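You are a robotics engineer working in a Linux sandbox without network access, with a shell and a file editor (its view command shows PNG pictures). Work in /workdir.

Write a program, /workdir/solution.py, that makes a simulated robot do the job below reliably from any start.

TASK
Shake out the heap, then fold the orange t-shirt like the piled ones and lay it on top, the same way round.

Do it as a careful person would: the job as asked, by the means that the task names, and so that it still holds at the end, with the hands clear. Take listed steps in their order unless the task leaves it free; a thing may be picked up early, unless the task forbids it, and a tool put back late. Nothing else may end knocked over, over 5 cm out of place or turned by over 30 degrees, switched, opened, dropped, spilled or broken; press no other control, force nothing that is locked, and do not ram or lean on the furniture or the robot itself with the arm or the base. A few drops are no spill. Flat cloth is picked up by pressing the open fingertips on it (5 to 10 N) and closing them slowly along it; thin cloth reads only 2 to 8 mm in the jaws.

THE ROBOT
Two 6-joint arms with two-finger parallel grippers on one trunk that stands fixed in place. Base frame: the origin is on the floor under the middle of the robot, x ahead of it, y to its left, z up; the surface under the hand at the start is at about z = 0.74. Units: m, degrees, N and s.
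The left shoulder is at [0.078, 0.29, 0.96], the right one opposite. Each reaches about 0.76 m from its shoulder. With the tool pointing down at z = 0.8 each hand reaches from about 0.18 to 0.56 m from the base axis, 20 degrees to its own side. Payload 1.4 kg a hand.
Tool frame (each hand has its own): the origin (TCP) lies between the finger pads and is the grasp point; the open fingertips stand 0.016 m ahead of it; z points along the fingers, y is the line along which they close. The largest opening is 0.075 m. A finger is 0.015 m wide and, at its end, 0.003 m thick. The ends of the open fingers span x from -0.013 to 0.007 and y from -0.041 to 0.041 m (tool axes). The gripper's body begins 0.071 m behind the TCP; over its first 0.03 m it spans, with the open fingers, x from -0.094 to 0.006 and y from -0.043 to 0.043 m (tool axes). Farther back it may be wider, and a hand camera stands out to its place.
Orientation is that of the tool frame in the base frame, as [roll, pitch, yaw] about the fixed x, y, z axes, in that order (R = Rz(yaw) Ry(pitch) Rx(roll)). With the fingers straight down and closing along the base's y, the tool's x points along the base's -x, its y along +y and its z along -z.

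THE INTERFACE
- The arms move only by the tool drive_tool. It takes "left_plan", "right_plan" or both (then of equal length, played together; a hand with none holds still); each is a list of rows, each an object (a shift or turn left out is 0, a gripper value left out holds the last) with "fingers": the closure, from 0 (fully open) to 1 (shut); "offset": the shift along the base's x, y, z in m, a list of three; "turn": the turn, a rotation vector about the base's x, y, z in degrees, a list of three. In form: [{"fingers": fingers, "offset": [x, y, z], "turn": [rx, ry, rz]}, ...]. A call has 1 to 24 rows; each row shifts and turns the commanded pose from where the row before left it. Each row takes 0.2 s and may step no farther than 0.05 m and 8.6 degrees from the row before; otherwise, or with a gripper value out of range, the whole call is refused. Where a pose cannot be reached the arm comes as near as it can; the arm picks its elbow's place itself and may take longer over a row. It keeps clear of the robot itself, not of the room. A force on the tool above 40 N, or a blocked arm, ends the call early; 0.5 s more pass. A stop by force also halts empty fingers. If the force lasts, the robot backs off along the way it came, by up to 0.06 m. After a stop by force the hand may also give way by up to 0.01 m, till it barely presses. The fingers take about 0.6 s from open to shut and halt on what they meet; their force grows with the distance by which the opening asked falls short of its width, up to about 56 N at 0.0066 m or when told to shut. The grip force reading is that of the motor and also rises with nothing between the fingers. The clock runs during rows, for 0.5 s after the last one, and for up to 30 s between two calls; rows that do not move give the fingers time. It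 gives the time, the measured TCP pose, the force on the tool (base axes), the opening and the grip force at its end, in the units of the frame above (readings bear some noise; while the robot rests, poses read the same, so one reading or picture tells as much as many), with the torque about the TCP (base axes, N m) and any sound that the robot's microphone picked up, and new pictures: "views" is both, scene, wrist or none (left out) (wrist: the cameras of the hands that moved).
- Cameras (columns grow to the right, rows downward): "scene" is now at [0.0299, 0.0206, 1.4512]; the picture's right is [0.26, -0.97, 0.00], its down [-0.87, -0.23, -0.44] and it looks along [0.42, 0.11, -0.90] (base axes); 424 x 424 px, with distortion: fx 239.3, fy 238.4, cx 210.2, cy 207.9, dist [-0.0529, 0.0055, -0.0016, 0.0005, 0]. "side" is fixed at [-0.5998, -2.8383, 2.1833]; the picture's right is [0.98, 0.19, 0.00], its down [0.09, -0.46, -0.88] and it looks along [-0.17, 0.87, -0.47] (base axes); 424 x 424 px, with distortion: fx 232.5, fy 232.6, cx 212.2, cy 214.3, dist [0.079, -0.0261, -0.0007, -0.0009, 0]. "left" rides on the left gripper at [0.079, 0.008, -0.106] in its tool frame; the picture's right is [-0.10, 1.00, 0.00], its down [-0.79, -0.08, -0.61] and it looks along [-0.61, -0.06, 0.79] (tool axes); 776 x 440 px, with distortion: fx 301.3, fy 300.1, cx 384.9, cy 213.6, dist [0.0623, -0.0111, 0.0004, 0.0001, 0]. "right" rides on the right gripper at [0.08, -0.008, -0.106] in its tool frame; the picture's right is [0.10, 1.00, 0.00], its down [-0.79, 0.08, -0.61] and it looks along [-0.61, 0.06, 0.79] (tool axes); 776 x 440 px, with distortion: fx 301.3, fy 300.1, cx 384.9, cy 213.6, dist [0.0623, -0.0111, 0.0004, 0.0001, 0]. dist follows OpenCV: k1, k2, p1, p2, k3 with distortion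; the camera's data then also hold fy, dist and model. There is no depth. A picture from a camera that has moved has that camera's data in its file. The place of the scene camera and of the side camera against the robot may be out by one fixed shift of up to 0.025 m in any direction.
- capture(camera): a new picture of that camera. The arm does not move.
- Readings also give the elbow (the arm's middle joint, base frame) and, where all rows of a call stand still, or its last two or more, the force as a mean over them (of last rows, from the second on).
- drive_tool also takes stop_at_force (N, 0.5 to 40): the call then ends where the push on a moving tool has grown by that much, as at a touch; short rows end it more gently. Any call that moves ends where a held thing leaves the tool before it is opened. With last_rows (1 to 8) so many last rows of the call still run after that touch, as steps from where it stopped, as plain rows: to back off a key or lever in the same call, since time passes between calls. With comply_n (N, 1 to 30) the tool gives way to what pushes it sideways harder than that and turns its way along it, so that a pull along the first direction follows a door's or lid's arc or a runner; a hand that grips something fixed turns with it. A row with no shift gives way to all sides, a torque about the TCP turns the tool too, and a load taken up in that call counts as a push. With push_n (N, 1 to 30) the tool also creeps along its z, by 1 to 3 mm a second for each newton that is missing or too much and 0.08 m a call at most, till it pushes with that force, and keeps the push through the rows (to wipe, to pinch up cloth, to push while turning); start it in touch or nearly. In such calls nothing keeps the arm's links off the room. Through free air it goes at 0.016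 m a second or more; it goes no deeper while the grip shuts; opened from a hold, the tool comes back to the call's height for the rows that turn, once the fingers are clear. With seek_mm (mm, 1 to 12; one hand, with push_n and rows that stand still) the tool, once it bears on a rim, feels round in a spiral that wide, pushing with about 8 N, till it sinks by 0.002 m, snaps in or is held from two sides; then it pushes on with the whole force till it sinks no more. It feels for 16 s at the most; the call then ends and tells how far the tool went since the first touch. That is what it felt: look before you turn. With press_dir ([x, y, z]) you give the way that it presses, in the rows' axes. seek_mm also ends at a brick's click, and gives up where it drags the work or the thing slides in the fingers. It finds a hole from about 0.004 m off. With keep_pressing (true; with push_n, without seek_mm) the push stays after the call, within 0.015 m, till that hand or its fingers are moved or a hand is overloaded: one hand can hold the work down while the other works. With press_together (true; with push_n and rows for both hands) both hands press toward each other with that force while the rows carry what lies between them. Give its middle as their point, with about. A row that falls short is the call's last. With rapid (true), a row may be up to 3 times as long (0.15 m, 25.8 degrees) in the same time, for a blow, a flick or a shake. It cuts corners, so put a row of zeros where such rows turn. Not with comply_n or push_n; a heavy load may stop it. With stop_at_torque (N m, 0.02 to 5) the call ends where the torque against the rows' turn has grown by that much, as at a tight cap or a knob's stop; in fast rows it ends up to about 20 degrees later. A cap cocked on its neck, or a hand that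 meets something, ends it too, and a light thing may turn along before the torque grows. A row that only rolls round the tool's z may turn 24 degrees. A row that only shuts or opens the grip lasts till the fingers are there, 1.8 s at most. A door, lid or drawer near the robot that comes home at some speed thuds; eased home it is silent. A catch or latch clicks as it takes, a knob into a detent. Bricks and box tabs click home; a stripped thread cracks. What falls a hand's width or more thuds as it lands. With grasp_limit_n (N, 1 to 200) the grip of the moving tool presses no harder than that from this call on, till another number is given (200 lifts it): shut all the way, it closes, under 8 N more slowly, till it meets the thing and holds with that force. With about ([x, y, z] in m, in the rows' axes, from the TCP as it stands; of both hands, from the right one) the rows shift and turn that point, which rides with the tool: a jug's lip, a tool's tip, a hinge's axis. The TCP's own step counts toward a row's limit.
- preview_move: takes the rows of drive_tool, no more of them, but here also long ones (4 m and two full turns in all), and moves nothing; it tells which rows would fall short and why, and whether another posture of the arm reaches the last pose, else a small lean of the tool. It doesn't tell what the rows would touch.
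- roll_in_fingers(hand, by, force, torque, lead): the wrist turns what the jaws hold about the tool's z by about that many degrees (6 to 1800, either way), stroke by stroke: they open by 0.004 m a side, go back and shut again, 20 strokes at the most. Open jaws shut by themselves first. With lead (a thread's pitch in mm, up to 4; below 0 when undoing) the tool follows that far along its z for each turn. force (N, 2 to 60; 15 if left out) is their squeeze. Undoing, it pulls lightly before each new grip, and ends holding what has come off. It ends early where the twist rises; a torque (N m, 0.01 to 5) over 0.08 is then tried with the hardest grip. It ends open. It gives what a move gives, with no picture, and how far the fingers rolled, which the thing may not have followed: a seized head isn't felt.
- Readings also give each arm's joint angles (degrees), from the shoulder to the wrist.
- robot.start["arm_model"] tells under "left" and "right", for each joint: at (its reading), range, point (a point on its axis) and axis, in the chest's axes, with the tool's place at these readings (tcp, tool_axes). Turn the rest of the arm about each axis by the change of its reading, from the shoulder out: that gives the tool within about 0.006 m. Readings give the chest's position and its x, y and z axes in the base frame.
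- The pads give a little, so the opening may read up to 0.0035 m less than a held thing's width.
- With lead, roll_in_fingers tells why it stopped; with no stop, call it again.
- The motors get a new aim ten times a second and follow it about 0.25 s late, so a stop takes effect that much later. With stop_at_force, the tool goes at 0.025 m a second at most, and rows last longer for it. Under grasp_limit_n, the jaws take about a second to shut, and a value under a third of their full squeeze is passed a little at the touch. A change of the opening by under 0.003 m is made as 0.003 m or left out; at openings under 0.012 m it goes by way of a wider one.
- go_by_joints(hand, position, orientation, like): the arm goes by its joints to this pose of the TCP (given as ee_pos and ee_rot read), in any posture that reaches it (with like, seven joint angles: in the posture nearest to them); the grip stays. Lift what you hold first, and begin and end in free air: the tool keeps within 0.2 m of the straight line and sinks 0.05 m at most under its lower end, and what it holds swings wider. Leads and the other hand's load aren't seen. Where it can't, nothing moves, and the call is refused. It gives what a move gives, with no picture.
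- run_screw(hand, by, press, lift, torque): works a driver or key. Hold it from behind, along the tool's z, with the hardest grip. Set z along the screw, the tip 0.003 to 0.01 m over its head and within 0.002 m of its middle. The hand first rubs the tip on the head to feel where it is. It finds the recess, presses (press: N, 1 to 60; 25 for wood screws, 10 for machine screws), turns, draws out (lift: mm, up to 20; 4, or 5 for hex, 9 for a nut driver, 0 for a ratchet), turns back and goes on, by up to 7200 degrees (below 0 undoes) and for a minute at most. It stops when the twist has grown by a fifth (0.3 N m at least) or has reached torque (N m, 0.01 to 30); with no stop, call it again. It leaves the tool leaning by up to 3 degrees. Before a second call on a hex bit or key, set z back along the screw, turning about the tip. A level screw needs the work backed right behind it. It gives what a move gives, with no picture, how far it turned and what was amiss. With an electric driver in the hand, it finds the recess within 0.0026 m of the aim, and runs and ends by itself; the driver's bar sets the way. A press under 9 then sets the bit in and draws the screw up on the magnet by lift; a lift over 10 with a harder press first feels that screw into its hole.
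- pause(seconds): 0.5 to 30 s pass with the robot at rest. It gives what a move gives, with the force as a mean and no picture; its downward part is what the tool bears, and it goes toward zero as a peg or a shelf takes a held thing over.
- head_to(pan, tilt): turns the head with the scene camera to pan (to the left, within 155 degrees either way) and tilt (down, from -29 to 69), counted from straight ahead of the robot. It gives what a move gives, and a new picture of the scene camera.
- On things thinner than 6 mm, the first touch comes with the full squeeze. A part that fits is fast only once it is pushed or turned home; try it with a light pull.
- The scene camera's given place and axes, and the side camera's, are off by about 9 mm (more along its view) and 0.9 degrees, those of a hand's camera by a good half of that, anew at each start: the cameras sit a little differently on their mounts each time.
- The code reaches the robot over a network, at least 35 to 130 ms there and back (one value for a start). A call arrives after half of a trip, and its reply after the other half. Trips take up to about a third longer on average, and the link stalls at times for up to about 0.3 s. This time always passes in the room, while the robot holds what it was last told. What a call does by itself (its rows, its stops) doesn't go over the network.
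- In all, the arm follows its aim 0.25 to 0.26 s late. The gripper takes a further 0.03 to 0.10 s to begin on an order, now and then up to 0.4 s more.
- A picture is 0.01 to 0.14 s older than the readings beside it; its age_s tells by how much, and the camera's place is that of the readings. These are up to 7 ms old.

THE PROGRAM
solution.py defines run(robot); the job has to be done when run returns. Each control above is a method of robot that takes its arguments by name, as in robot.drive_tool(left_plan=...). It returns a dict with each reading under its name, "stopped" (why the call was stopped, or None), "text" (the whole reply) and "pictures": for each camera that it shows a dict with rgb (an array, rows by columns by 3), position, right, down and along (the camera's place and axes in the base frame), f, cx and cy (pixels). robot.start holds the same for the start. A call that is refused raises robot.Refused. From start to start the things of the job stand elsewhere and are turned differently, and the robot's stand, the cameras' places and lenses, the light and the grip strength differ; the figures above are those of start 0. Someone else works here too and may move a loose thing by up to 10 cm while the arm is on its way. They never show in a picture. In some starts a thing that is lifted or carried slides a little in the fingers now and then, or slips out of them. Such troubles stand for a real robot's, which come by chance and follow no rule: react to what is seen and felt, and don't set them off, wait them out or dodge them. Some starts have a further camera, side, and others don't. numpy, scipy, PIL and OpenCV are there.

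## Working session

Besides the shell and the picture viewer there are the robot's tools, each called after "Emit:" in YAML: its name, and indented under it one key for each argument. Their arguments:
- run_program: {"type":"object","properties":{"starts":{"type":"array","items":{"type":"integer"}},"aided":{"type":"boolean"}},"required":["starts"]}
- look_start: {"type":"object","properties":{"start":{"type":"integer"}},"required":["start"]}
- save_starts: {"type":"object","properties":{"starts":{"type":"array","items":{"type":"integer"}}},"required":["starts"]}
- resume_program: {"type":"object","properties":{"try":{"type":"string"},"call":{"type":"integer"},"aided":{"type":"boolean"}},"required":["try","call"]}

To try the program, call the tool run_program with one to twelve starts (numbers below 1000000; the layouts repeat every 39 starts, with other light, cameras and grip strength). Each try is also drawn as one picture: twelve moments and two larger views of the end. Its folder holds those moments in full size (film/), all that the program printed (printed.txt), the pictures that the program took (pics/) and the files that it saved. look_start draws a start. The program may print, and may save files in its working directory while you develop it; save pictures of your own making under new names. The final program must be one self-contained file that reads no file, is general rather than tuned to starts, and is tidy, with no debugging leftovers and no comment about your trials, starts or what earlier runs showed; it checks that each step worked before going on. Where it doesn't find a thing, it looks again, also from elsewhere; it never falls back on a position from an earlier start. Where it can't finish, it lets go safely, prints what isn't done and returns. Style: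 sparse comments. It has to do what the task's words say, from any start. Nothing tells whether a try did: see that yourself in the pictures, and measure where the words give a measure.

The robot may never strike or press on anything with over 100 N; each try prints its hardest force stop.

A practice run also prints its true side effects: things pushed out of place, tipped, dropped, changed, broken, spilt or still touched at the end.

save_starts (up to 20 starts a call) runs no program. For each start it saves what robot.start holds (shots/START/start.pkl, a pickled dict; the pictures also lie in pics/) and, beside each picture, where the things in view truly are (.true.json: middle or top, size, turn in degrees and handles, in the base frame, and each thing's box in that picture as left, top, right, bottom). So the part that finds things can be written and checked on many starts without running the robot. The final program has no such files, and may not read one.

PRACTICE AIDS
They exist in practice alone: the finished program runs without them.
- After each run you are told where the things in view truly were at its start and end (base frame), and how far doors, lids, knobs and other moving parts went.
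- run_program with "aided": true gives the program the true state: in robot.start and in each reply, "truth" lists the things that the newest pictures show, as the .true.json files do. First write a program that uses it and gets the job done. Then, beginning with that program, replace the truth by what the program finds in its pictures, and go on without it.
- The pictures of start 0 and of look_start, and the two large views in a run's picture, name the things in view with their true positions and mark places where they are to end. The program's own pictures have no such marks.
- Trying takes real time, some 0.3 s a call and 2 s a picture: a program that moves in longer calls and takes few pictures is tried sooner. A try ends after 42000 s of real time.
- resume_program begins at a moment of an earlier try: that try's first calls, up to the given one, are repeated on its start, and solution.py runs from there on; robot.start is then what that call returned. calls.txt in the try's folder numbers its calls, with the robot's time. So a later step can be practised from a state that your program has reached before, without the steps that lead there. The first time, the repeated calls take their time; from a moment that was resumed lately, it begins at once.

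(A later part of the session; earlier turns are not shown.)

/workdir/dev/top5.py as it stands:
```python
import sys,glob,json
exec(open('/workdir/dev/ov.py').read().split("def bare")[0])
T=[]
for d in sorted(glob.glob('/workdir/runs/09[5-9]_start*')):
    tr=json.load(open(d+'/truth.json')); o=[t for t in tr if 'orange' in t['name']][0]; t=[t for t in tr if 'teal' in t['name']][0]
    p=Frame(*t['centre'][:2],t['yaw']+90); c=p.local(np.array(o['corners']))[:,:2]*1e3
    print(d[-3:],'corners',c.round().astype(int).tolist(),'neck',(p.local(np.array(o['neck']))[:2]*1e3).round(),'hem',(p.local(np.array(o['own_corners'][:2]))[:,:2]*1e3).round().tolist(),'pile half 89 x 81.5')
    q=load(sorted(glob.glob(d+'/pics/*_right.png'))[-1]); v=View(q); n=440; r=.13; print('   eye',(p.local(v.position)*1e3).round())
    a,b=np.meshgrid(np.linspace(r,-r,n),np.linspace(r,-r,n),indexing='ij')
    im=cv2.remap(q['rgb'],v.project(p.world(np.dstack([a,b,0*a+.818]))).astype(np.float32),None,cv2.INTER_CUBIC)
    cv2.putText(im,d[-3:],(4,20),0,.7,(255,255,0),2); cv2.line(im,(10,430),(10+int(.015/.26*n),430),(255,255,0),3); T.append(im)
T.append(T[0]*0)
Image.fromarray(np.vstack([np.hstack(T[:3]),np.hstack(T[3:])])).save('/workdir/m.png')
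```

```bash
cd /workdir; python3 dev/hm.py runs/06[0-5]_start* 2>&1 | tail -70; echo; python3 dev/hm.py runs/06[6-9]_start* runs/07[0-2]_start* runs/093_start* 2>&1 | tail -70
```

```text
run  strip | from the neck: hem held, hem after, hands | across held, after, hands | gaps | packet len
060/196 0.341 |   15   9 ,   16  10 ,   43  43 |   18 -11 ,   19 -16 ,  -35  39 | 29 46 | 0.183 x 0.146 neck in 13
060/197 0.334 |   21  29 ,   22  28 ,   41  44 |    1 -34 ,    0 -35 ,  -58  31 | 22 36 | 0.180 x 0.149 neck in 4
060/198 0.340 |   29  29 ,   31  25 ,   49  48 |    2 -21 ,    3 -26 ,  -34  45 | 43 42 | 0.190 x 0.148 neck in 13
060/199 0.338 |   28  25 ,   33  22 ,   42  47 |    0 -37 ,    1 -53 ,  -50  31 | 28 46 | 0.184 x 0.152 neck in 14
060/201 0.337 |   35  43 ,   36  22 ,   43  49 |  -11  17 ,  -10   0 ,  -35  22 | 23 29 | 0.177 x 0.155 neck in 11
060/203 0.339 |   25  19 ,   25  14 ,   38  44 |   17 -18 ,   18 -33 ,  -38  37 | 39 48 | 0.181 x 0.149 neck in 9
060/206 0.345 |   20   9 ,   28   8 ,   39  35 |   -4 -34 ,   -3 -34 ,  -42  37 | 35 39 | 0.182 x 0.153 neck in 18
060/208 0.340 |   18  33 ,   20  28 ,   50  48 |    0 -31 ,   -1 -37 ,  -40  45 | 42 40 | 0.186 x 0.158 neck in 19
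060/212 0.338 |   19  23 ,   20  22 ,   43  45 |    9 -29 ,    8 -31 ,  -28  36 | 24 36 | 0.185 x 0.148 neck in 14
060/219 0.341 |   45  50 ,   19  27 ,   42  49 |  -37  27 ,  -21  28 ,  -33  23 | 31 51 | 0.175 x 0.135 neck in 12
060/220 0.336 |    9  39 ,   11  17 ,   56  45 |    6 -36 ,    6 -35 ,  -37  26 | 31 34 | 0.180 x 0.159 neck in 10
060/225 0.336 |   38  51 ,   11  22 ,   38  51 |  -39   0 ,  -46  -2 ,  -34  15 | 37 24 | 0.178 x 0.158 neck in 21
061/235 0.341 |   40  19 ,   43  20 ,   49  48 |   38 -12 ,   41 -11 ,  -25  47 | 30 27 | 0.188 x 0.152 neck in 15
061/236 0.330 |   44  15 ,   35   7 ,   32  38 |   58 -19 ,   75 -29 ,  -40  39 | 31 43 | 0.177 x 0.141 neck in 11
061/237 0.339 |   42  48 ,    5  25 ,   46  52 |  -25  21 ,  -36  19 ,  -13  27 | 48 66 | 0.174 x 0.144 neck in 17
061/242 0.342 |   12  18 ,   11  17 ,   40  40 |   27 -15 ,   29 -29 ,  -32  42 | 32 30 | 0.178 x 0.151 neck in 16
061/245 0.339 |   33  28 ,   19  16 ,   35  39 |  -29   3 ,  -43  -2 ,  -26  37 | 37 30 | 0.174 x 0.148 neck in 15
061/246 0.337 |   25  49 ,   28  51 ,   47  42 |   13 -59 ,   14 -60 ,  -22  46 | 41 29 | 0.178 x 0.146 neck in 10
061/247 0.337 |   24  33 ,   26  29 ,   49  49 |    8 -16 ,    8 -10 ,  -33  41 | 48 34 | 0.183 x 0.152 neck in 15
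061/248 0.341 |   41  43 ,   40  32 ,   50  46 |   30 -16 ,   28 -32 ,  -15  38 | 25 34 | 0.187 x 0.152 neck in 15
061/259 0.334 |   36  44 ,   25  20 ,   43  43 |  -28   5 ,  -22   0 ,  -25  34 | 29 46 | 0.182 x 0.150 neck in 15
061/263 0.339 |   28  18 ,   28  12 ,   40  47 |   15 -27 ,   17 -29 ,  -29  45 | 34 42 | 0.181 x 0.141 neck in 14
061/264 0.345 |   30  31 ,   33  31 ,   40  43 |   13 -14 ,   10 -16 ,  -34  46 | 41 30 | 0.189 x 0.152 neck in 15
061/265 0.344 |   24  42 ,   33  30 ,   49  51 |   21  30 ,   20  30 ,   -5  43 | 31 47 | 0.185 x 0.143 neck in 12
062/237 0.342 |   13  14 ,   12   9 ,   40  45 |   21 -20 ,   21 -23 ,  -22  39 | 33 33 | 0.179 x 0.159 neck in 18
062/246 0.339 |   25  51 ,   28  39 ,   55  54 |   10  32 ,    8  31 ,  -22  32 | 24 43 | 0.186 x 0.142 neck in 9
062/274 0.340 |   46  44 ,   28  35 ,   52  43 |  -26   5 ,  -33  -8 ,  -26  24 | 40 40 | 0.180 x 0.142 neck in 10
062/277 0.335 |   11  15 ,   18  11 ,   34  50 |  -14 -52 ,   -9 -72 ,  -70  16 | 24 29 | 0.178 x 0.153 neck in 9
062/281 0.340 |   11  22 ,   11  20 ,   40  38 |   38   3 ,   36  -1 ,  -20  55 | 31 31 | 0.178 x 0.142 neck in 14
062/284 0.336 |   34  30 ,   36  19 ,   50  41 |   -3 -30 ,   -4 -44 ,  -24  46 | 38 24 | 0.183 x 0.155 neck in 13
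062/286 0.338 |   29  27 ,   15  17 ,   33  41 |  -10   2 ,  -10   7 ,  -19  45 | 47 29 | 0.173 x 0.152 neck in 19
062/290 0.344 |   23  15 ,   29  16 ,   38  47 |    7 -34 ,    6 -32 ,  -32  35 | 38 46 | 0.184 x 0.152 neck in 11
062/296 0.336 |   26  41 ,   28  22 ,   46  49 |   19 -13 ,   15 -34 ,  -27  32 | 48 35 | 0.189 x 0.146 neck in 15
062/302 0.340 |    4  20 ,    9   5 ,   24  37 |   34   0 ,   34  -9 ,  -22  48 | 32 40 | 0.174 x 0.150 neck in 12
062/303 0.336 |   33  22 ,   33  22 ,   48  46 |   -6 -20 ,   -6 -17 ,  -29  36 | 34 29 | 0.184 x 0.141 neck in 13
062/304 0.343 |   41  43 ,    8  32 ,   38  47 |  -35   8 ,  -37   0 ,  -19  21 | 48 32 | 0.175 x 0.147 neck in 18
063/248 0.340 |   29  33 ,   32  29 ,   39  45 |    7 -25 ,    4 -26 ,  -30  34 | 28 35 | 0.183 x 0.164 neck in 13
063/303 0.330 |   33  30 ,   35  23 ,   50  50 |   23 -25 ,   24 -53 ,  -38  14 | 31 46 | 0.188 x 0.146 neck in 20
063/304 0.346 |   12  13 ,   14  12 ,   28  45 |   18  -8 ,   15  -4 ,  -19  40 | 29 39 | 0.183 x 0.141 neck in 18
063/312 0.340 |   22   8 ,   22   2 ,   38  44 |   28 -15 ,   30 -24 ,  -24  46 | 30 42 | 0.181 x 0.155 neck in 10
063/314 0.335 |   42  53 ,   42  53 ,   59  43 |   -2 -64 ,   -1 -88 ,  -42  47 | 27 18 | 0.188 x 0.151 neck in 9
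063/315 0.343 |    5  28 ,    3  10 ,   43  44 |   28 -13 ,   28 -30 ,  -28  42 | 32 38 | 0.178 x 0.158 neck in 18
063/317 0.323 |   47  31 ,   28  20 ,   44  46 |  -33   5 ,  -33   3 ,  -38  38 | 50 45 | 0.176 x 0.142 neck in 11
063/318 0.336 |   22  25 ,   26  24 ,   49  43 |  -10 -12 ,   -7 -13 ,  -34  21 | 29 34 | 0.181 x 0.148 neck in 11
063/319 0.336 |   44  44 ,   27  33 ,   49  48 |  -27  27 ,  -30  23 ,  -15  31 | 51 51 | 0.180 x 0.146 neck in 13
063/322 0.343 |   22  25 ,   24  10 ,   50  50 |   14 -28 ,   12 -37 ,  -22  31 | 35 35 | 0.183 x 0.143 neck in 9
063/323 0.335 |   35  53 ,   35  29 ,   55  43 |  -14 -35 ,  -15 -43 ,  -26  32 | 28 43 | 0.188 x 0.153 neck in 13
063/324 0.334 |   52  48 ,    8  31 ,   51  52 |  -20  18 ,  -18  14 ,  -20  36 | 44 50 | 0.186 x 0.143 neck in 12
Traceback (most recent call last):
  File "/workdir/dev/hm.py", line 8, in <module>
    L=open(d+'/log.txt').read().split('\n')
      ~~~~^^^^^^^^^^^^^^
FileNotFoundError: [Errno 2] No such file or directory: 'runs/064_start32/log.txt'

run  strip | from the neck: hem held, hem after, hands | across held, after, hands | gaps | packet len
Traceback (most recent call last):
  File "/workdir/dev/hm.py", line 8, in <module>
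    L=open(d+'/log.txt').read().split('\n')
      ~~~~^^^^^^^^^^^^^^
FileNotFoundError: [Errno 2] No such file or directory: 'runs/066_start439/log.txt'
```

```bash
cd /workdir; python3 dev/hm.py $(for d in runs/06[6-9]_start* runs/07[0-2]_start* runs/093_start*; do [ -f $d/log.txt ] && echo $d; done) 2>&1 | tail -70; python3 dev/top5.py
```

```text
run  strip | from the neck: hem held, hem after, hands | across held, after, hands | gaps | packet len
093/675 0.339 |   20  21 ,   21  20 ,   43  43 |   27  -9 ,   23 -11 ,  -23  53 | 26 44 | 0.183 x 0.153 neck in 15
093/676 0.344 |   10  40 ,   15  27 ,   34  41 |   12  32 ,    9  37 ,  -36  28 | 40 39 | 0.176 x 0.144 neck in 16
093/677 0.336 |   11  17 ,   14  16 ,   36  40 |   18 -21 ,   15 -22 ,  -31  35 | 32 32 | 0.178 x 0.147 neck in 14
093/678 0.340 |   27  24 ,   20  21 ,   35  48 |   27 -31 ,   31 -37 ,  -58  28 | 34 43 | 0.175 x 0.154 neck in 16
093/679 0.341 |    4  21 ,    2  16 ,   39  44 |    6 -50 ,    6 -66 ,  -57  18 | 26 52 | 0.175 x 0.159 neck in 15
093/680 0.339 |   20  32 ,   18  30 ,   39  39 |   32 -39 ,   24 -43 ,  -38  34 | 29 29 | 0.183 x 0.159 neck in 11
093/681 0.338 |   33  30 ,   34  19 ,   46  43 |   24 -32 ,   24 -42 ,  -39  38 | 40 50 | 0.187 x 0.149 neck in 12
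093/682 0.341 |   13  17 ,   16  18 ,   45  34 |   28  -1 ,   26   0 ,  -25  51 | 43 32 | 0.180 x 0.154 neck in 13
093/683 0.345 |   24  28 ,   27  27 ,   52  46 |   24 -24 ,   19 -28 ,  -43  30 | 32 49 | 0.187 x 0.151 neck in 12
093/684 0.336 |   60  57 ,   33  42 ,   57  48 |  -27   7 ,  -34  -4 ,  -19  25 | 40 30 | 0.187 x 0.147 neck in 12
093/691 0.342 |   16  33 ,   12  31 ,   43  42 |   41 -65 ,   45 -66 ,  -27  43 | 39 35 | 0.183 x 0.143 neck in 13
093/692 0.336 |   15  26 ,   17  25 ,   42  40 |   32 -30 ,   33 -31 ,  -40  45 | 27 23 | 0.180 x 0.153 neck in 11
693 corners [[-88, 57], [-82, -68], [67, -90], [76, 71]] neck [ 83. -14.] hem [[48.0, 42.0], [60.0, -45.0]] pile half 89 x 81.5
   eye [ 1.000e+00 -3.000e+00  1.041e+03]
698 corners [[-81, 54], [-76, -74], [94, -67], [69, 78]] neck [88. -6.] hem [[60.0, 74.0], [57.0, -24.0]] pile half 89 x 81.5
   eye [ -38.    9. 1028.]
690 corners [[-80, 59], [-92, -65], [59, -98], [70, 76]] neck [78.  7.] hem [[75.0, 31.0], [38.0, -85.0]] pile half 89 x 81.5
   eye [ -19.   -2. 1033.]
695 corners [[-78, 69], [-89, -53], [75, -91], [100, 63]] neck [93. -5.] hem [[55.0, 20.0], [51.0, -40.0]] pile half 89 x 81.5
   eye [ -14.    2. 1042.]
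686 corners [[-82, 59], [-77, -69], [75, -74], [70, 78]] neck [77. -6.] hem [[54.0, 36.0], [72.0, -53.0]] pile half 89 x 81.5
   eye [  -0.   -2. 1042.]
```

View /workdir/m.png

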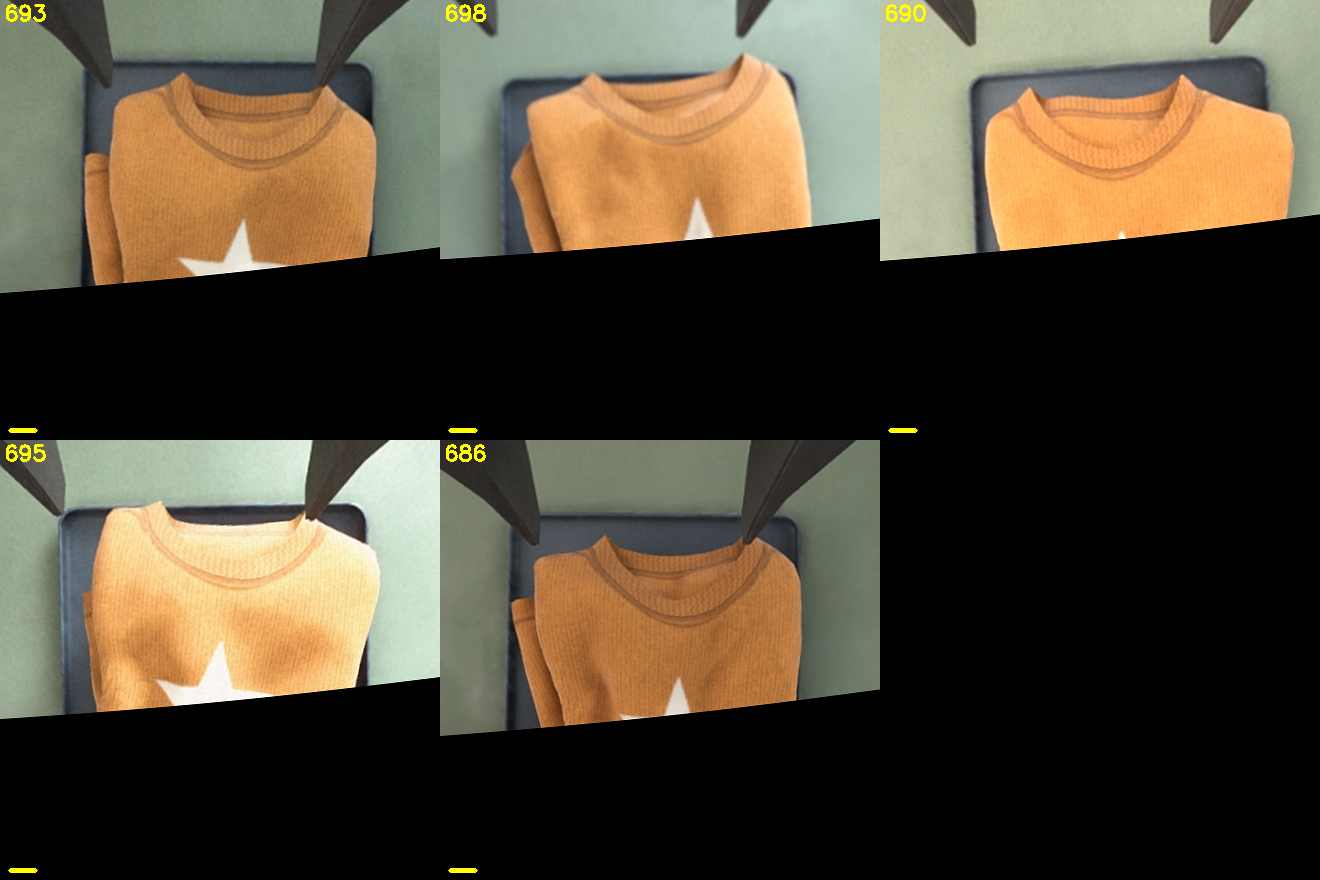

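```bash
cd /workdir; cat dev/ga.py; cat dev/ov.py | head -40; cat runs/094_start698/calls.txt | cut -c1-150 | sed -n 60,135p
```

```text
# ga.py dirs : one row a run: after flip, folds, packet, end (pile frame)
import sys,glob,re,pickle,os
sys.path.insert(0,'/workdir/dev'); from sv import *
import vis
rows=[]
for d in sys.argv[1:]:
    L=[l for l in open(d+'/log.txt') if re.match(r'\d\d\d ',l)]
    fs=sorted(glob.glob(d+'/see*.npz')); ns=[int(f[-7:-4]) for f in fs]+[999]
    def pts(l): return [np.array(m.split(),float) for m in re.findall(r'\| [lr] \[([^\]]*)\]',l)]
    ims=[]
    def after(key,k=-1):
        c=[int(l[:3]) for i,l in enumerate(L) if key in l and (i+1==len(L) or key not in L[i+1])]
        if not c or k>=len(c): return None
        i=[i for i,n in enumerate(ns[:-1]) if n>c[k]]
        return i[0] if i else None
    for i,yr in ((after('smooth') or after('shake_out'),(-.12,.36)),(after('fold_right'),(-.08,.32)),(after('fold_left'),(-.06,.22)),(after('fold_hem'),(-.07,.23))):
        s=.002; xr=(.25,.71)
        if i is None: ims.append(ims[0][:,:int(round((yr[1]-yr[0])/s))]*0 if ims else np.zeros((230,240,3),np.uint8)); continue
        im=rect(load(fs[i]),Frame(0,0,0),.746,xr,yr,s)[:230,:int(round((yr[1]-yr[0])/s))].copy()
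        nxt=[l for l in L if ns[i]<int(l[:3])<ns[i+1]]; prv=[l for l in L if (ns[i-1] if i else 0)<int(l[:3])<ns[i]]
        g=[l for l in nxt if re.search(r'>(pinch|scoop|gather) ',l)]; r=[l for l in prv if '>carry' in l]
        for ls,c in ((g,(0,255,255)),(r,(255,0,255))):
            for p in (pts(ls[-1]) if ls else []): cv2.drawMarker(im,(int((yr[1]-p[1])/s),int((xr[1]-p[0])/s)),c,0,7,1)
        ims.append(im)
    im=np.zeros((230,230,3),np.uint8); cu=im.copy()
    if os.path.exists(d+'/cam.pkl'):
        sh,tw=pickle.load(open(d+'/cam.pkl','rb')); v=View(vis.load(sorted(glob.glob(d+'/pics/*_scene.png'))[-1])); v.position=v.position+sh; v.axes=v.axes@tw
        fr=Frame(*map(float,(re.findall(r'pile \(([^)]*)\)',''.join(l for l in open(d+'/log.txt') if ' T c' in l)) or re.findall(r'see: pile \(([^)]*)\)',open(d+'/log.txt').read()))[-1].split()))
        s=.28/230; im=rect(v,fr,.82,(-.14,.14),(-.14,.14),s)[:230,:230].copy()
        for e,c in ((0,(0,255,255)),(.025,(255,0,255))):
            cv2.rectangle(im,(int((.14-.0815-e)/s),int((.14-.089-e)/s)),(int((.14+.0815+e)/s),int((.14+.089+e)/s)),c,1)
        cu=cv2.resize(cv2.imread(sorted(glob.glob(d+'/pics/*_right.png'))[-2])[0:290,243:533][::-1,::-1,::-1],(230,230),interpolation=cv2.INTER_AREA)
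    r=np.ascontiguousarray(np.hstack(ims+[im,cu])); cv2.putText(r,d.split('start')[-1],(2,12),0,.45,(255,255,0),1); rows.append(r)
cv2.imwrite('/workdir/m.png',np.vstack(rows)[:,:,::-1])
# ov.py dirs: replays the overhang measure and shows the bare pictures after each fold
import sys,glob,json,pickle
exec(''.join(open('/workdir/dev/'+f).read() for f in ('p1_base.py','p2_arm.py','p3_see.py','p4_job.py')))
from PIL import Image
from multiprocessing import Pool
def load(f):
    p=json.load(open(f[:-4]+'.json')); p['rgb']=np.array(Image.open(f).convert('RGB')); return p
def bare(d):
    calls={}
    fs=[f for f in sorted(glob.glob(d+'/pics/*_scene.png'))[2:] if not glob.glob(f.replace('scene','left'))]
    out=[]
    for f in fs:
        p=load(f); v=View(p,colour_cast(p))
        s=v.sample(GRID[130:260,300:420]+UP*.75)
        out.append((f,p,v,(s.max(-1)<75).mean()<.02))
    return out
def one(d):
    B=[b for b in bare(d) if b[3]]; tiles={}; ang=5
    for f,p,v,_ in B:
        sh=Shirt(v)
        if sh.area<.01: continue
        try: st=sh.state(ang)
        except Exception: continue
        if st==FACE_DOWN: ang=sh.face_down().angle
        if st>=FACE_DOWN and not (st==PACKET and PACKET in tiles):
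            n=195; c=GRID[sh.mask].mean(0); r=.24 if st==FACE_DOWN else .2 if st<PACKET else .13
            x,y=np.meshgrid(np.linspace(r,-r,n)+c[0],np.linspace(r,-r,n)+c[1],indexing='ij')
            im=cv2.remap(p['rgb'],v.project(np.dstack([x,y,0*x+.755])).astype(np.float32),None,cv2.INTER_CUBIC)
            cv2.putText(im,d[-3:]+':%s'%f[-13:-10],(4,16),0,.5,(255,255,0),1); tiles[st]=im
    return np.hstack([tiles.get(k,np.zeros((195,195,3),np.uint8)) for k in (FACE_DOWN,ONE_SIDE_IN,STRIP,PACKET)])
if __name__=='__main__':
    with Pool(4) as p: R=p.map(one,sys.argv[1:])
    if len(R)%2: R.append(R[0]*0)
    Image.fromarray(np.vstack([np.hstack(R[i:i+2]) for i in range(0,len(R),2)])).save('/workdir/m.png')
60 161.4 s drive_tool
61 164.3 s drive_tool
62 170.4 s drive_tool
63 172.1 s drive_tool
64 174.2 s drive_tool
65 178.6 s drive_tool
66 178.8 s capture
67 183.9 s drive_tool
68 184.9 s drive_tool
69 188.8 s drive_tool
70 189.9 s drive_tool
71 193.3 s drive_tool
72 194.2 s drive_tool
73 196.0 s drive_tool
74 198.3 s drive_tool
75 203.8 s drive_tool
76 205.5 s drive_tool
77 206.7 s drive_tool
78 208.1 s drive_tool
79 209.8 s drive_tool
80 214.8 s drive_tool
81 214.9 s capture
82 219.3 s drive_tool
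83 220.3 s drive_tool
84 224.1 s drive_tool
85 225.1 s drive_tool
86 227.5 s drive_tool
87 230.8 s drive_tool
88 234.6 s drive_tool
89 238.2 s drive_tool
90 240.3 s drive_tool
91 241.9 s drive_tool
92 244.9 s drive_tool
93 248.4 s drive_tool
94 250.5 s drive_tool
95 252.3 s drive_tool
96 253.6 s drive_tool
97 255.0 s drive_tool
98 256.0 s drive_tool
99 258.1 s drive_tool
100 262.1 s drive_tool
101 262.2 s capture
102 265.1 s drive_tool
103 266.1 s drive_tool
104 269.5 s drive_tool
105 270.9 s drive_tool
106 271.6 s drive_tool
107 275.0 s drive_tool
108 276.4 s drive_tool
109 277.2 s drive_tool
110 280.7 s drive_tool
111 282.1 s drive_tool
112 283.1 s drive_tool
113 285.8 s drive_tool
114 285.8 s capture
115 289.0 s drive_tool
116 290.0 s drive_tool
117 294.6 s drive_tool
118 296.0 s drive_tool
119 297.0 s drive_tool
120 299.8 s drive_tool
121 299.9 s capture
```

```bash
cd /workdir; cat dev/p1_base.py dev/p2_arm.py
```

```text
"""Shakes out the orange t-shirt, folds it like the piled ones and lays it on their pile."""
import copy
from contextlib import suppress

import cv2
import numpy as np
from scipy.ndimage import binary_fill_holes, distance_transform_edt
from scipy.optimize import least_squares
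from scipy.spatial.distance import cdist
from scipy.spatial.transform import Rotation
from scipy.stats import theilslopes

HANDS = ('left', 'right')
SIDE = {'left': 1, 'right': -1}
UP = np.array([0., 0., 1.])
TABLE = 0.74
PILE_TOP = 0.804
FLOOR = TABLE + .002
TIP = 0.016


class Failed(Exception):
    """A step did not work."""


class Missed(Failed):
    """A grip did not work, and the shirt has not been lifted."""


def vec(*values):
    return np.array(values, float)


def dot(a, b):
    return (a * b).sum(-1, keepdims=True)


def unit(degrees):
    return vec(np.cos(np.radians(degrees)), np.sin(np.radians(degrees)), 0)


def turn(degrees):
    return Rotation.from_rotvec(np.array(degrees, float), degrees=True).as_matrix()


def turn_between(start, end):
    return Rotation.from_matrix(end @ start.T).as_rotvec(degrees=True)


def facing(heading, lean=0, tilt=0):
    """Fingers down, closing across the heading; lean swings them ahead, tilt to the left."""
    return turn([0, 0, heading]) @ turn([tilt, 0, 0]) @ turn([0, -lean, 0]) @ np.diag([-1., 1, -1])


class Frame:
    """A place on the table, with its first axis toward the collar and its second to the left."""

    def __init__(self, x, y, angle):
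        self.x, self.y, self.angle = x, y, angle
        self.axes = np.array([unit(angle), unit(angle + 90), UP])

    def __call__(self, along, across, z=0.):
        return self.world(vec(along, across, z))

    def world(self, points):
        return vec(self.x, self.y, 0) + points @ self.axes

    def local(self, points):
        return (points - vec(self.x, self.y, 0)) @ self.axes.T

    def moved(self, along=0., across=0., angle=0.):
        return Frame(*self(along, across)[:2], self.angle + angle)

    def toward(self, other, share):
        return Frame(*(a + (b - a) * share for a, b in
                       ((self.x, other.x), (self.y, other.y), (self.angle, other.angle))))


# ---------------------------------------------------------------- arms

BASES = {hand: vec(.06, .3 * SIDE[hand], .96) for hand in HANDS}
LINKS = (0.264, 0.2522, 0.0739, 0.1825)
KINK = 13.75
JOINT_LOW, JOINT_HIGH = vec(-150, -84, 30, -83, -70, -112), vec(150, 114, 165, 83, 70, 112)
STIFFNESS = vec(80, 78, 80, 15, 12, 12)
RADII = vec(*[.035] * 4, .05, .04, .04, .04, .045, .035, .04, .035, .04, .05, .03, .025)
WRIST, BULKY = slice(8, 11), [-4, -3, -1]
# Balls round a hand (tool axes from the fingertips, and radius), which must clear the trunk's front beam.
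HULL = np.array([(-.075, .041, -.078, .027), (-.075, -.041, -.078, .027), (-.008, .016, -.076, .05),
                 (-.008, -.016, -.076, .05), (.097, 0, -.13, .018), (-.012, 0, -.037, .049), (-.042, 0, -.193, .032)])
BEAM = (-1, -1, .8), (.161, 1, .858)
LEEWAY = np.array([(lean, tilt, yaw) for lean in range(-40, 41, 5) for tilt in range(-45, 46, 9)
                   for yaw in range(-30, 31, 10)], float)


def outside(points, low, high):
    """How far the points are from the box between these corners."""
    return np.linalg.norm(points - np.clip(points, low, high), axis=-1)


class Posture:
    """Joints and covering balls of an arm with its fingertips at tip; takes many attitudes at once."""

    def __init__(self, hand, tip, attitude):
        base, x, z = BASES[hand], attitude[..., 0], attitude[..., 2]
        wrist = tip - LINKS[3] * z - .044 * x
        out = (wrist - base) * vec(1, 1, 0)
        out /= np.sqrt(dot(out, out))
        across = np.cross(UP, out)
        last = z - across * dot(z, across)
        last /= np.sqrt(dot(last, last))
        normal = np.cross(last, across)
        shoulder, knuckle = base + .02 * out, wrist - LINKS[2] * last
        span = np.sqrt(dot(knuckle - shoulder, knuckle - shoulder))

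        def pitch(v):
            return np.arctan2(dot(v, out), v[..., 2:]) % (2 * np.pi)

        bend = (LINKS[0] ** 2 + span ** 2 - LINKS[1] ** 2) / (2 * LINKS[0] * span)
        upper = pitch(knuckle - shoulder) - np.arccos(np.clip(bend, -1, 1))
        elbow = shoulder + LINKS[0] * (out * np.sin(upper) + UP * np.cos(upper))
        fore = pitch(knuckle - elbow)
        self.joints = vec(0, 0, KINK, -KINK, 0, 0) + np.degrees(np.concatenate(
            [np.arctan2(out[..., 1:2], out[..., :1]), upper, fore - upper, pitch(last) - fore,
             np.arcsin(dot(z, across)), np.arctan2(dot(np.cross(x, normal), z), -dot(normal, x))], -1))
        self.slack = (np.minimum(self.joints - JOINT_LOW, JOINT_HIGH - self.joints).min(-1)
                      - 1e3 * np.maximum(span[..., 0] - LINKS[0] - LINKS[1], 0))
        self.balls = np.stack([
            *(a + (b - a) * t for a, b in ((shoulder, elbow), (elbow, knuckle)) for t in (0, .25, .5, .75)),
            knuckle, wrist + .04 * normal, wrist + .07 * normal, wrist + .035 * z, tip - .13 * z - .044 * x,
            tip - .11 * z - .05 * x, tip - .05 * z, tip - .122 * z + .08 * x], -2)
        hull = np.concatenate([self.balls[..., WRIST, :], tip + HULL[:, :3] @ np.swapaxes(attitude, -1, -2)], -2)
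        self.clearance = (outside(hull, *BEAM) - np.r_[RADII[WRIST], HULL[:, 3]]).min(-1)
        self.heel = hull[..., 3:5, 2].min(-1) - HULL[0, 3]
        self.pivots = [base, shoulder, elbow, knuckle, wrist, wrist]
        self.hinges = [UP, across, across, across, normal, z]


def pose_of(hand, joints):
    out, across = unit(joints[0]), unit(joints[0] + 90)
    upper, fore, last = (out * np.sin(a) + UP * np.cos(a) for a in
                         np.radians(np.cumsum(joints[1:4]) - vec(0, KINK, 0)))
    z = last * np.cos(np.radians(joints[4])) + across * np.sin(np.radians(joints[4]))
    x = turn(z * joints[5]) @ np.cross(across, last)
    wrist = BASES[hand] + .02 * out + vec(*LINKS[:3]) @ np.array([upper, fore, last])
    return wrist + LINKS[3] * z + .044 * x, np.column_stack([x, np.cross(z, x), z])


def pressing(hand, tip, attitude, force):
    """The command under which the soft joints press the fingertips down at tip with that force."""
    arm = Posture(hand, tip, attitude)
    hinges = np.array(arm.hinges)
    levers = np.cross(hinges, tip - np.array(arm.pivots))
    give = levers @ (-force * UP) / STIFFNESS
    return tip + give @ levers, turn(np.degrees(give @ hinges)) @ attitude


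def sunk(hand, pose, z):
    """The pose at height z on the slanting line along which the arm gives way when it presses down."""
    tip, attitude = pose
    give = pressing(hand, tip, attitude, 1)[0] - tip
    return tip + give * (z - tip[2]) / give[2], attitude


def gaps(left, right):
    apart = cdist(left.reshape(-1, 3), right.reshape(-1, 3)).reshape(*left.shape[:2], *right.shape[:2])
    return (apart - RADII[:, None, None] - RADII).min((1, 3))


def attitudes(hand, tips, wish, pile, level, before):
    """The least costly attitudes near the wished one at all tips: costs, attitudes and balls at each tip."""
    leeway = LEEWAY[LEEWAY[:, 1] == 0] if level else LEEWAY
    options = wish @ turn(np.outer(leeway[:, 0], [0, -1, 0])) @ turn(np.outer(leeway[:, 1], [1, 0, 0]))
    cost, margin = leeway ** 2 @ vec(1, 1, 4 if level else 2), 7 if level else 4
    if before:
        options = options @ turn(np.outer(leeway[:, 2], [0, 0, 2]))
        rolls = Posture(hand, tips[0], options).joints[:, 5] - Posture(hand, *before[hand]).joints[5]
        cost += 1e3 * np.maximum(np.abs(rolls) - 80, 0) + .2 * (turn_between(before[hand][1], options) ** 2).sum(1)
    else:
        options = turn(np.outer(leeway[:, 2], UP)) @ options
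    arms = [Posture(hand, tip, options) for tip in tips]
    for arm in arms:
        room = arm.balls[:, BULKY, 2] - TABLE
        if pile is not None:
            room = np.minimum(room, outside(pile.local(arm.balls[:, BULKY]), (-.09, -.085, 0), (.09, .085, PILE_TOP)))
        room = np.minimum((room - RADII[BULKY]).min(1) - .01, arm.clearance - .02)
        if level:  # the fingertips must meet the table before the gripper's body does
            cost += 3e6 * np.maximum(TABLE + .003 - arm.heel, 0)
        elbow = np.minimum(arm.joints[:, 2] - JOINT_LOW[2], JOINT_HIGH[2] - arm.joints[:, 2])
        cost += (1e6 * np.maximum(-room, 0) + 1e3 * np.maximum(margin - arm.slack, 0) + 3e3 * np.maximum(-arm.slack, 0)
                 + (60 if before else 1e3) * np.maximum(margin + 15 - elbow, 0))
    best = np.argsort(cost)[:200]
    return cost[best], options[best], [arm.balls[best] for arm in arms]


def shifted(poses, offset):
    return {hand: (tip + (offset[hand] if isinstance(offset, dict) else offset), attitude)
            for hand, (tip, attitude) in poses.items()}


def parted(poses, distance):
    """The poses with each hand that much farther from the other one."""
    line = poses['left'][0] - poses['right'][0]
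    return shifted(poses, {hand: line / np.linalg.norm(line) * distance * SIDE[hand] for hand in HANDS})


def clear_of_trunk(poses):
    """The poses, each moved as far ahead as its hand needs to clear the trunk."""
    for _ in range(10):
        poses = shifted(poses, {hand: unit(0) * np.clip(.014 - Posture(hand, *pose).clearance, 0, .004)
                                for hand, pose in poses.items()})
    return poses


def jaws(poses, opening):
    """The poses at which the lower fingertips of tilted jaws, that far open, lie at the given ones."""
    return shifted(poses, {hand: attitude[:, 1] * np.sign(attitude[2, 1]) * opening / 2
                           for hand, (_, attitude) in poses.items()})


class Arms:
    """Moves the hands by poses: {hand: (fingertip position, attitude)}."""

    PARKED = {'left': (vec(.25, .52, .96), facing(0, 10)), 'right': (vec(.2, -.58, .98), facing(-40))}

    def __init__(self, robot):
        self.robot, self.reading, self.pile = robot, robot.start, None
        self.aim = {hand: self.pose(hand) for hand in HANDS}

    def pose(self, hand):
        attitude = Rotation.from_euler('xyz', self.reading[hand + '_ee_rot'], degrees=True).as_matrix()
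        return np.array(self.reading[hand + '_ee_pos']) + TIP * attitude[:, 2], attitude

    def sight(self, hand):
        return self.reading['pictures'][hand], *self.pose(hand), self.reading[hand + '_finger_gap']

    def holding(self, least=.0004):
        """Whether each hand has at least that much cloth between its fingers."""
        return [least < self.reading[hand + '_finger_gap'] < .02 for hand in HANDS]

    def arrange(self, wish, *others, level=False, before=None):
        """Keeps the fingertips where wished and turns the hands so that the arms get there, and to the others.

        Level keeps the slope of the jaws. Given the poses before, the hands stay near them.
        """
        options = [attitudes(hand, [poses[hand][0] for poses in (wish, *others)], attitude, self.pile, level, before)
                   for hand, (_, attitude) in wish.items()]
        total = options[0][0]
        if len(wish) == 2:
            apart = np.min(list(map(gaps, options[0][2], options[1][2])), 0)
            total = total[:, None] + options[1][0] + 2e5 * np.maximum(.036 - apart, 0)
        picks = np.unravel_index(total.argmin(), total.shape)
        return {hand: (wish[hand][0], option[1][i]) for hand, option, i in zip(wish, options, picks)}

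    def chain(self, *wishes):
        """Arranges one wish after the other, from where the hands are."""
        ways = [self.aim]
        for wish in wishes:
            ways.append(self.arrange(wish, before=ways[-1]))
        return ways[1:]

    def play(self, steps, openings=None, views=None, **options):
        """Runs one row a step and returns whether all were done."""
        for first in range(0, len(steps), 24):
            plans = {hand + '_plan': [] for hand in steps[0]}
            for i, step in enumerate(steps[first:first + 24], first):
                for hand, (tip, attitude) in step.items():
                    tip0, attitude0 = self.aim[hand]
                    row = {'offset': (tip - tip0 - TIP * (attitude - attitude0)[:, 2]).tolist(),
                           'turn': turn_between(attitude0, attitude).tolist()}
                    if openings is not None:
                        row['fingers'] = float(1 - openings[min(i, len(openings) - 1)] / .075)
                    plans[hand + '_plan'].append(row)
                    self.aim[hand] = tip, attitude
            if views and first + 24 >= len(steps):
                options['views'] = views
            self.reading = self.robot.drive_tool(**plans, **options)
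            if self.reading['stopped'] or 'short by' in self.reading['text']:
                self.aim.update({hand: self.pose(hand) for hand in steps[0]})
                return False
        return True

    def route(self, ways, speed, rate=40):
        """Steps of one row each along the ways, at that speed and turning rate."""
        keys = [{hand: self.aim[hand] for hand in ways[0]}, *ways]
        turns = [{h: turn_between(a[h][1], b[h][1]) for h in b} for a, b in zip(keys, ways)]
        times = np.cumsum([0] + [
            max(max(np.linalg.norm(b[h][0] - a[h][0]) / speed, np.linalg.norm(t[h]) / rate, 1e-6) for h in b)
            for a, b, t in zip(keys, ways, turns)])
        steps = []
        for now in np.linspace(0, times[-1], int(times[-1] / .2) + 2)[1:]:
            i = min(np.searchsorted(times, now), len(ways)) - 1
            share = (now - times[i]) / (times[i + 1] - times[i])
            steps.append({h: (tip + (ways[i][h][0] - tip) * share, turn(turns[i][h] * share) @ attitude)
                          for h, (tip, attitude) in keys[i].items()})
        return steps

    def go(self, *ways, speed=.2, rest=0, **options):
        steps = self.route(ways, speed)
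        return self.play(steps + steps[-1:] * rest, **options)

    def travel(self, goal, **options):
        """Goes through free air by even turns of the joints."""
        for _ in range(3):
            ends = {h: (Posture(h, *self.aim[h]).joints, Posture(h, *goal[h]).joints) for h in goal}
            ways = [{h: pose_of(h, a + (b - a) * share) for h, (a, b) in ends.items()}
                    for share in np.linspace(0, 1, 13)[1:-1]]
            arrived = self.go(*ways, goal, speed=.235, **options)
            astray = [hand for hand in goal if np.linalg.norm(self.pose(hand)[0] - goal[hand][0]) > .016]
            if arrived and not astray:
                return
            self.aim.update({hand: self.pose(hand) for hand in astray})
        raise Failed('the hands could not get to their place')

    def park(self, **options):
        self.travel(self.PARKED, **options)

    def carry(self, *ways, speed=.18, **options):
        """Follows the ways with cloth in both hands, and goes on after a mere hitch."""
        for _ in range(3):
            done = self.go(*ways, speed=speed, **options)
            if not all(self.holding()):
                raise Failed('the shirt slipped out of the fingers')
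            if done:
                return
            distance = [sum(np.linalg.norm(way[h][0] - self.aim[h][0]) for h in HANDS) for way in ways]
            ways = ways[min(np.argmin(distance) + 1, len(ways) - 1):]
        if distance[-1] > .04:
            raise Failed('the hands could not carry the shirt on')

    def press(self, poses, force, **options):
        """Lowers the fingertips on to what lies under them, till they press with about that force."""
        poses = dict(poses)
        ways = [{hand: sunk(hand, pose, pose[0][2] + .012) for hand, pose in poses.items()}]
        for _ in range(4):
            if not self.go(*ways, {hand: pressing(hand, *pose, force) for hand, pose in poses.items()},
                           speed=.025, rest=2, stop_at_force=25, **options):
                raise Missed('the hands could not get down to the shirt')
            excess = {hand: self.reading.get(hand + '_mean force', self.reading[hand + '_force'])[2] - force
                      for hand in poses}
            wrong = [hand for hand in poses if not -1.5 < excess[hand] < 8]
            if not wrong:
                return
            ways = []
            for hand in wrong:
                poses[hand] = sunk(hand, poses[hand], self.pose(hand)[0][2] - (.002 if excess[hand] < 0 else 0))

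    def pinch(self, opening):
        """Closes the pressing fingertips along the cloth."""
        self.play([shifted(self.aim, UP * .0015 * (i % 2)) for i in range(7)],
                  openings=[*np.linspace(opening, .015, 6)[1:], 0])

    def ease(self):
        """Takes any pressure off the fingertips."""
        self.go({hand: (self.pose(hand)[0] + UP * .008, self.aim[hand][1]) for hand in HANDS}, speed=.05)

    def let_go(self):
        self.play([self.aim] * 2, openings=[.03])
        back = shifted(self.aim, {hand: -.04 * attitude[:, 2] for hand, (_, attitude) in self.aim.items()})
        self.go(*self.chain(back, shifted(parted(back, .025), UP * .07)), speed=.1)

    def grounded(self, poses, opening):
        """Eases tilted jaws that press on the table, and returns the poses of their lower fingertips."""
        self.play([{hand: pressing(hand, *sunk(hand, pose, self.pose(hand)[0][2]), 2) for hand, pose in poses.items()}])
        return jaws(self.aim, -opening)

    def wedge(self, end, opening):
        """Slides the lower fingertips of tilted jaws under the cloth to the end, and returns their poses."""
        for _ in range(4):
            if self.go(jaws(end, opening), speed=.025, stop_at_force=22):
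                return end
            stuck = max(HANDS, key=lambda hand: np.linalg.norm(jaws(end, opening)[hand][0] - self.aim[hand][0]))
            end = {**end, **shifted({stuck: end[stuck]}, UP * .0015)}
            self.go({stuck: shifted(parted(self.aim, .004), UP * .004)[stuck]})
        raise Missed('the fingers could not get under the shirt')

    def gather(self, start, end, opening):
        """Shuts tilted jaws while their lower fingertips slide along the table from start to end."""
        openings = [*np.linspace(opening, .015, 8)[1:], 0, 0]
        self.play([jaws(shifted(start, {hand: (end[hand][0] - start[hand][0]) * (opening - width) / (opening - .01)
                                        for hand in HANDS}), width) for width in np.maximum(openings, .01)],
                  openings=openings)

    def unclasp(self, way):
        """Opens tilted jaws and draws them off the cloth's end along the way."""
        self.play([self.aim] * 2, openings=[.032])
        self.go(*self.chain(shifted(self.aim, way)), speed=.06)
        self.go(*self.chain(*(shifted(parted(self.aim, .5 * rise), UP * rise) for rise in (.03, .06, .1))), speed=.15)
```

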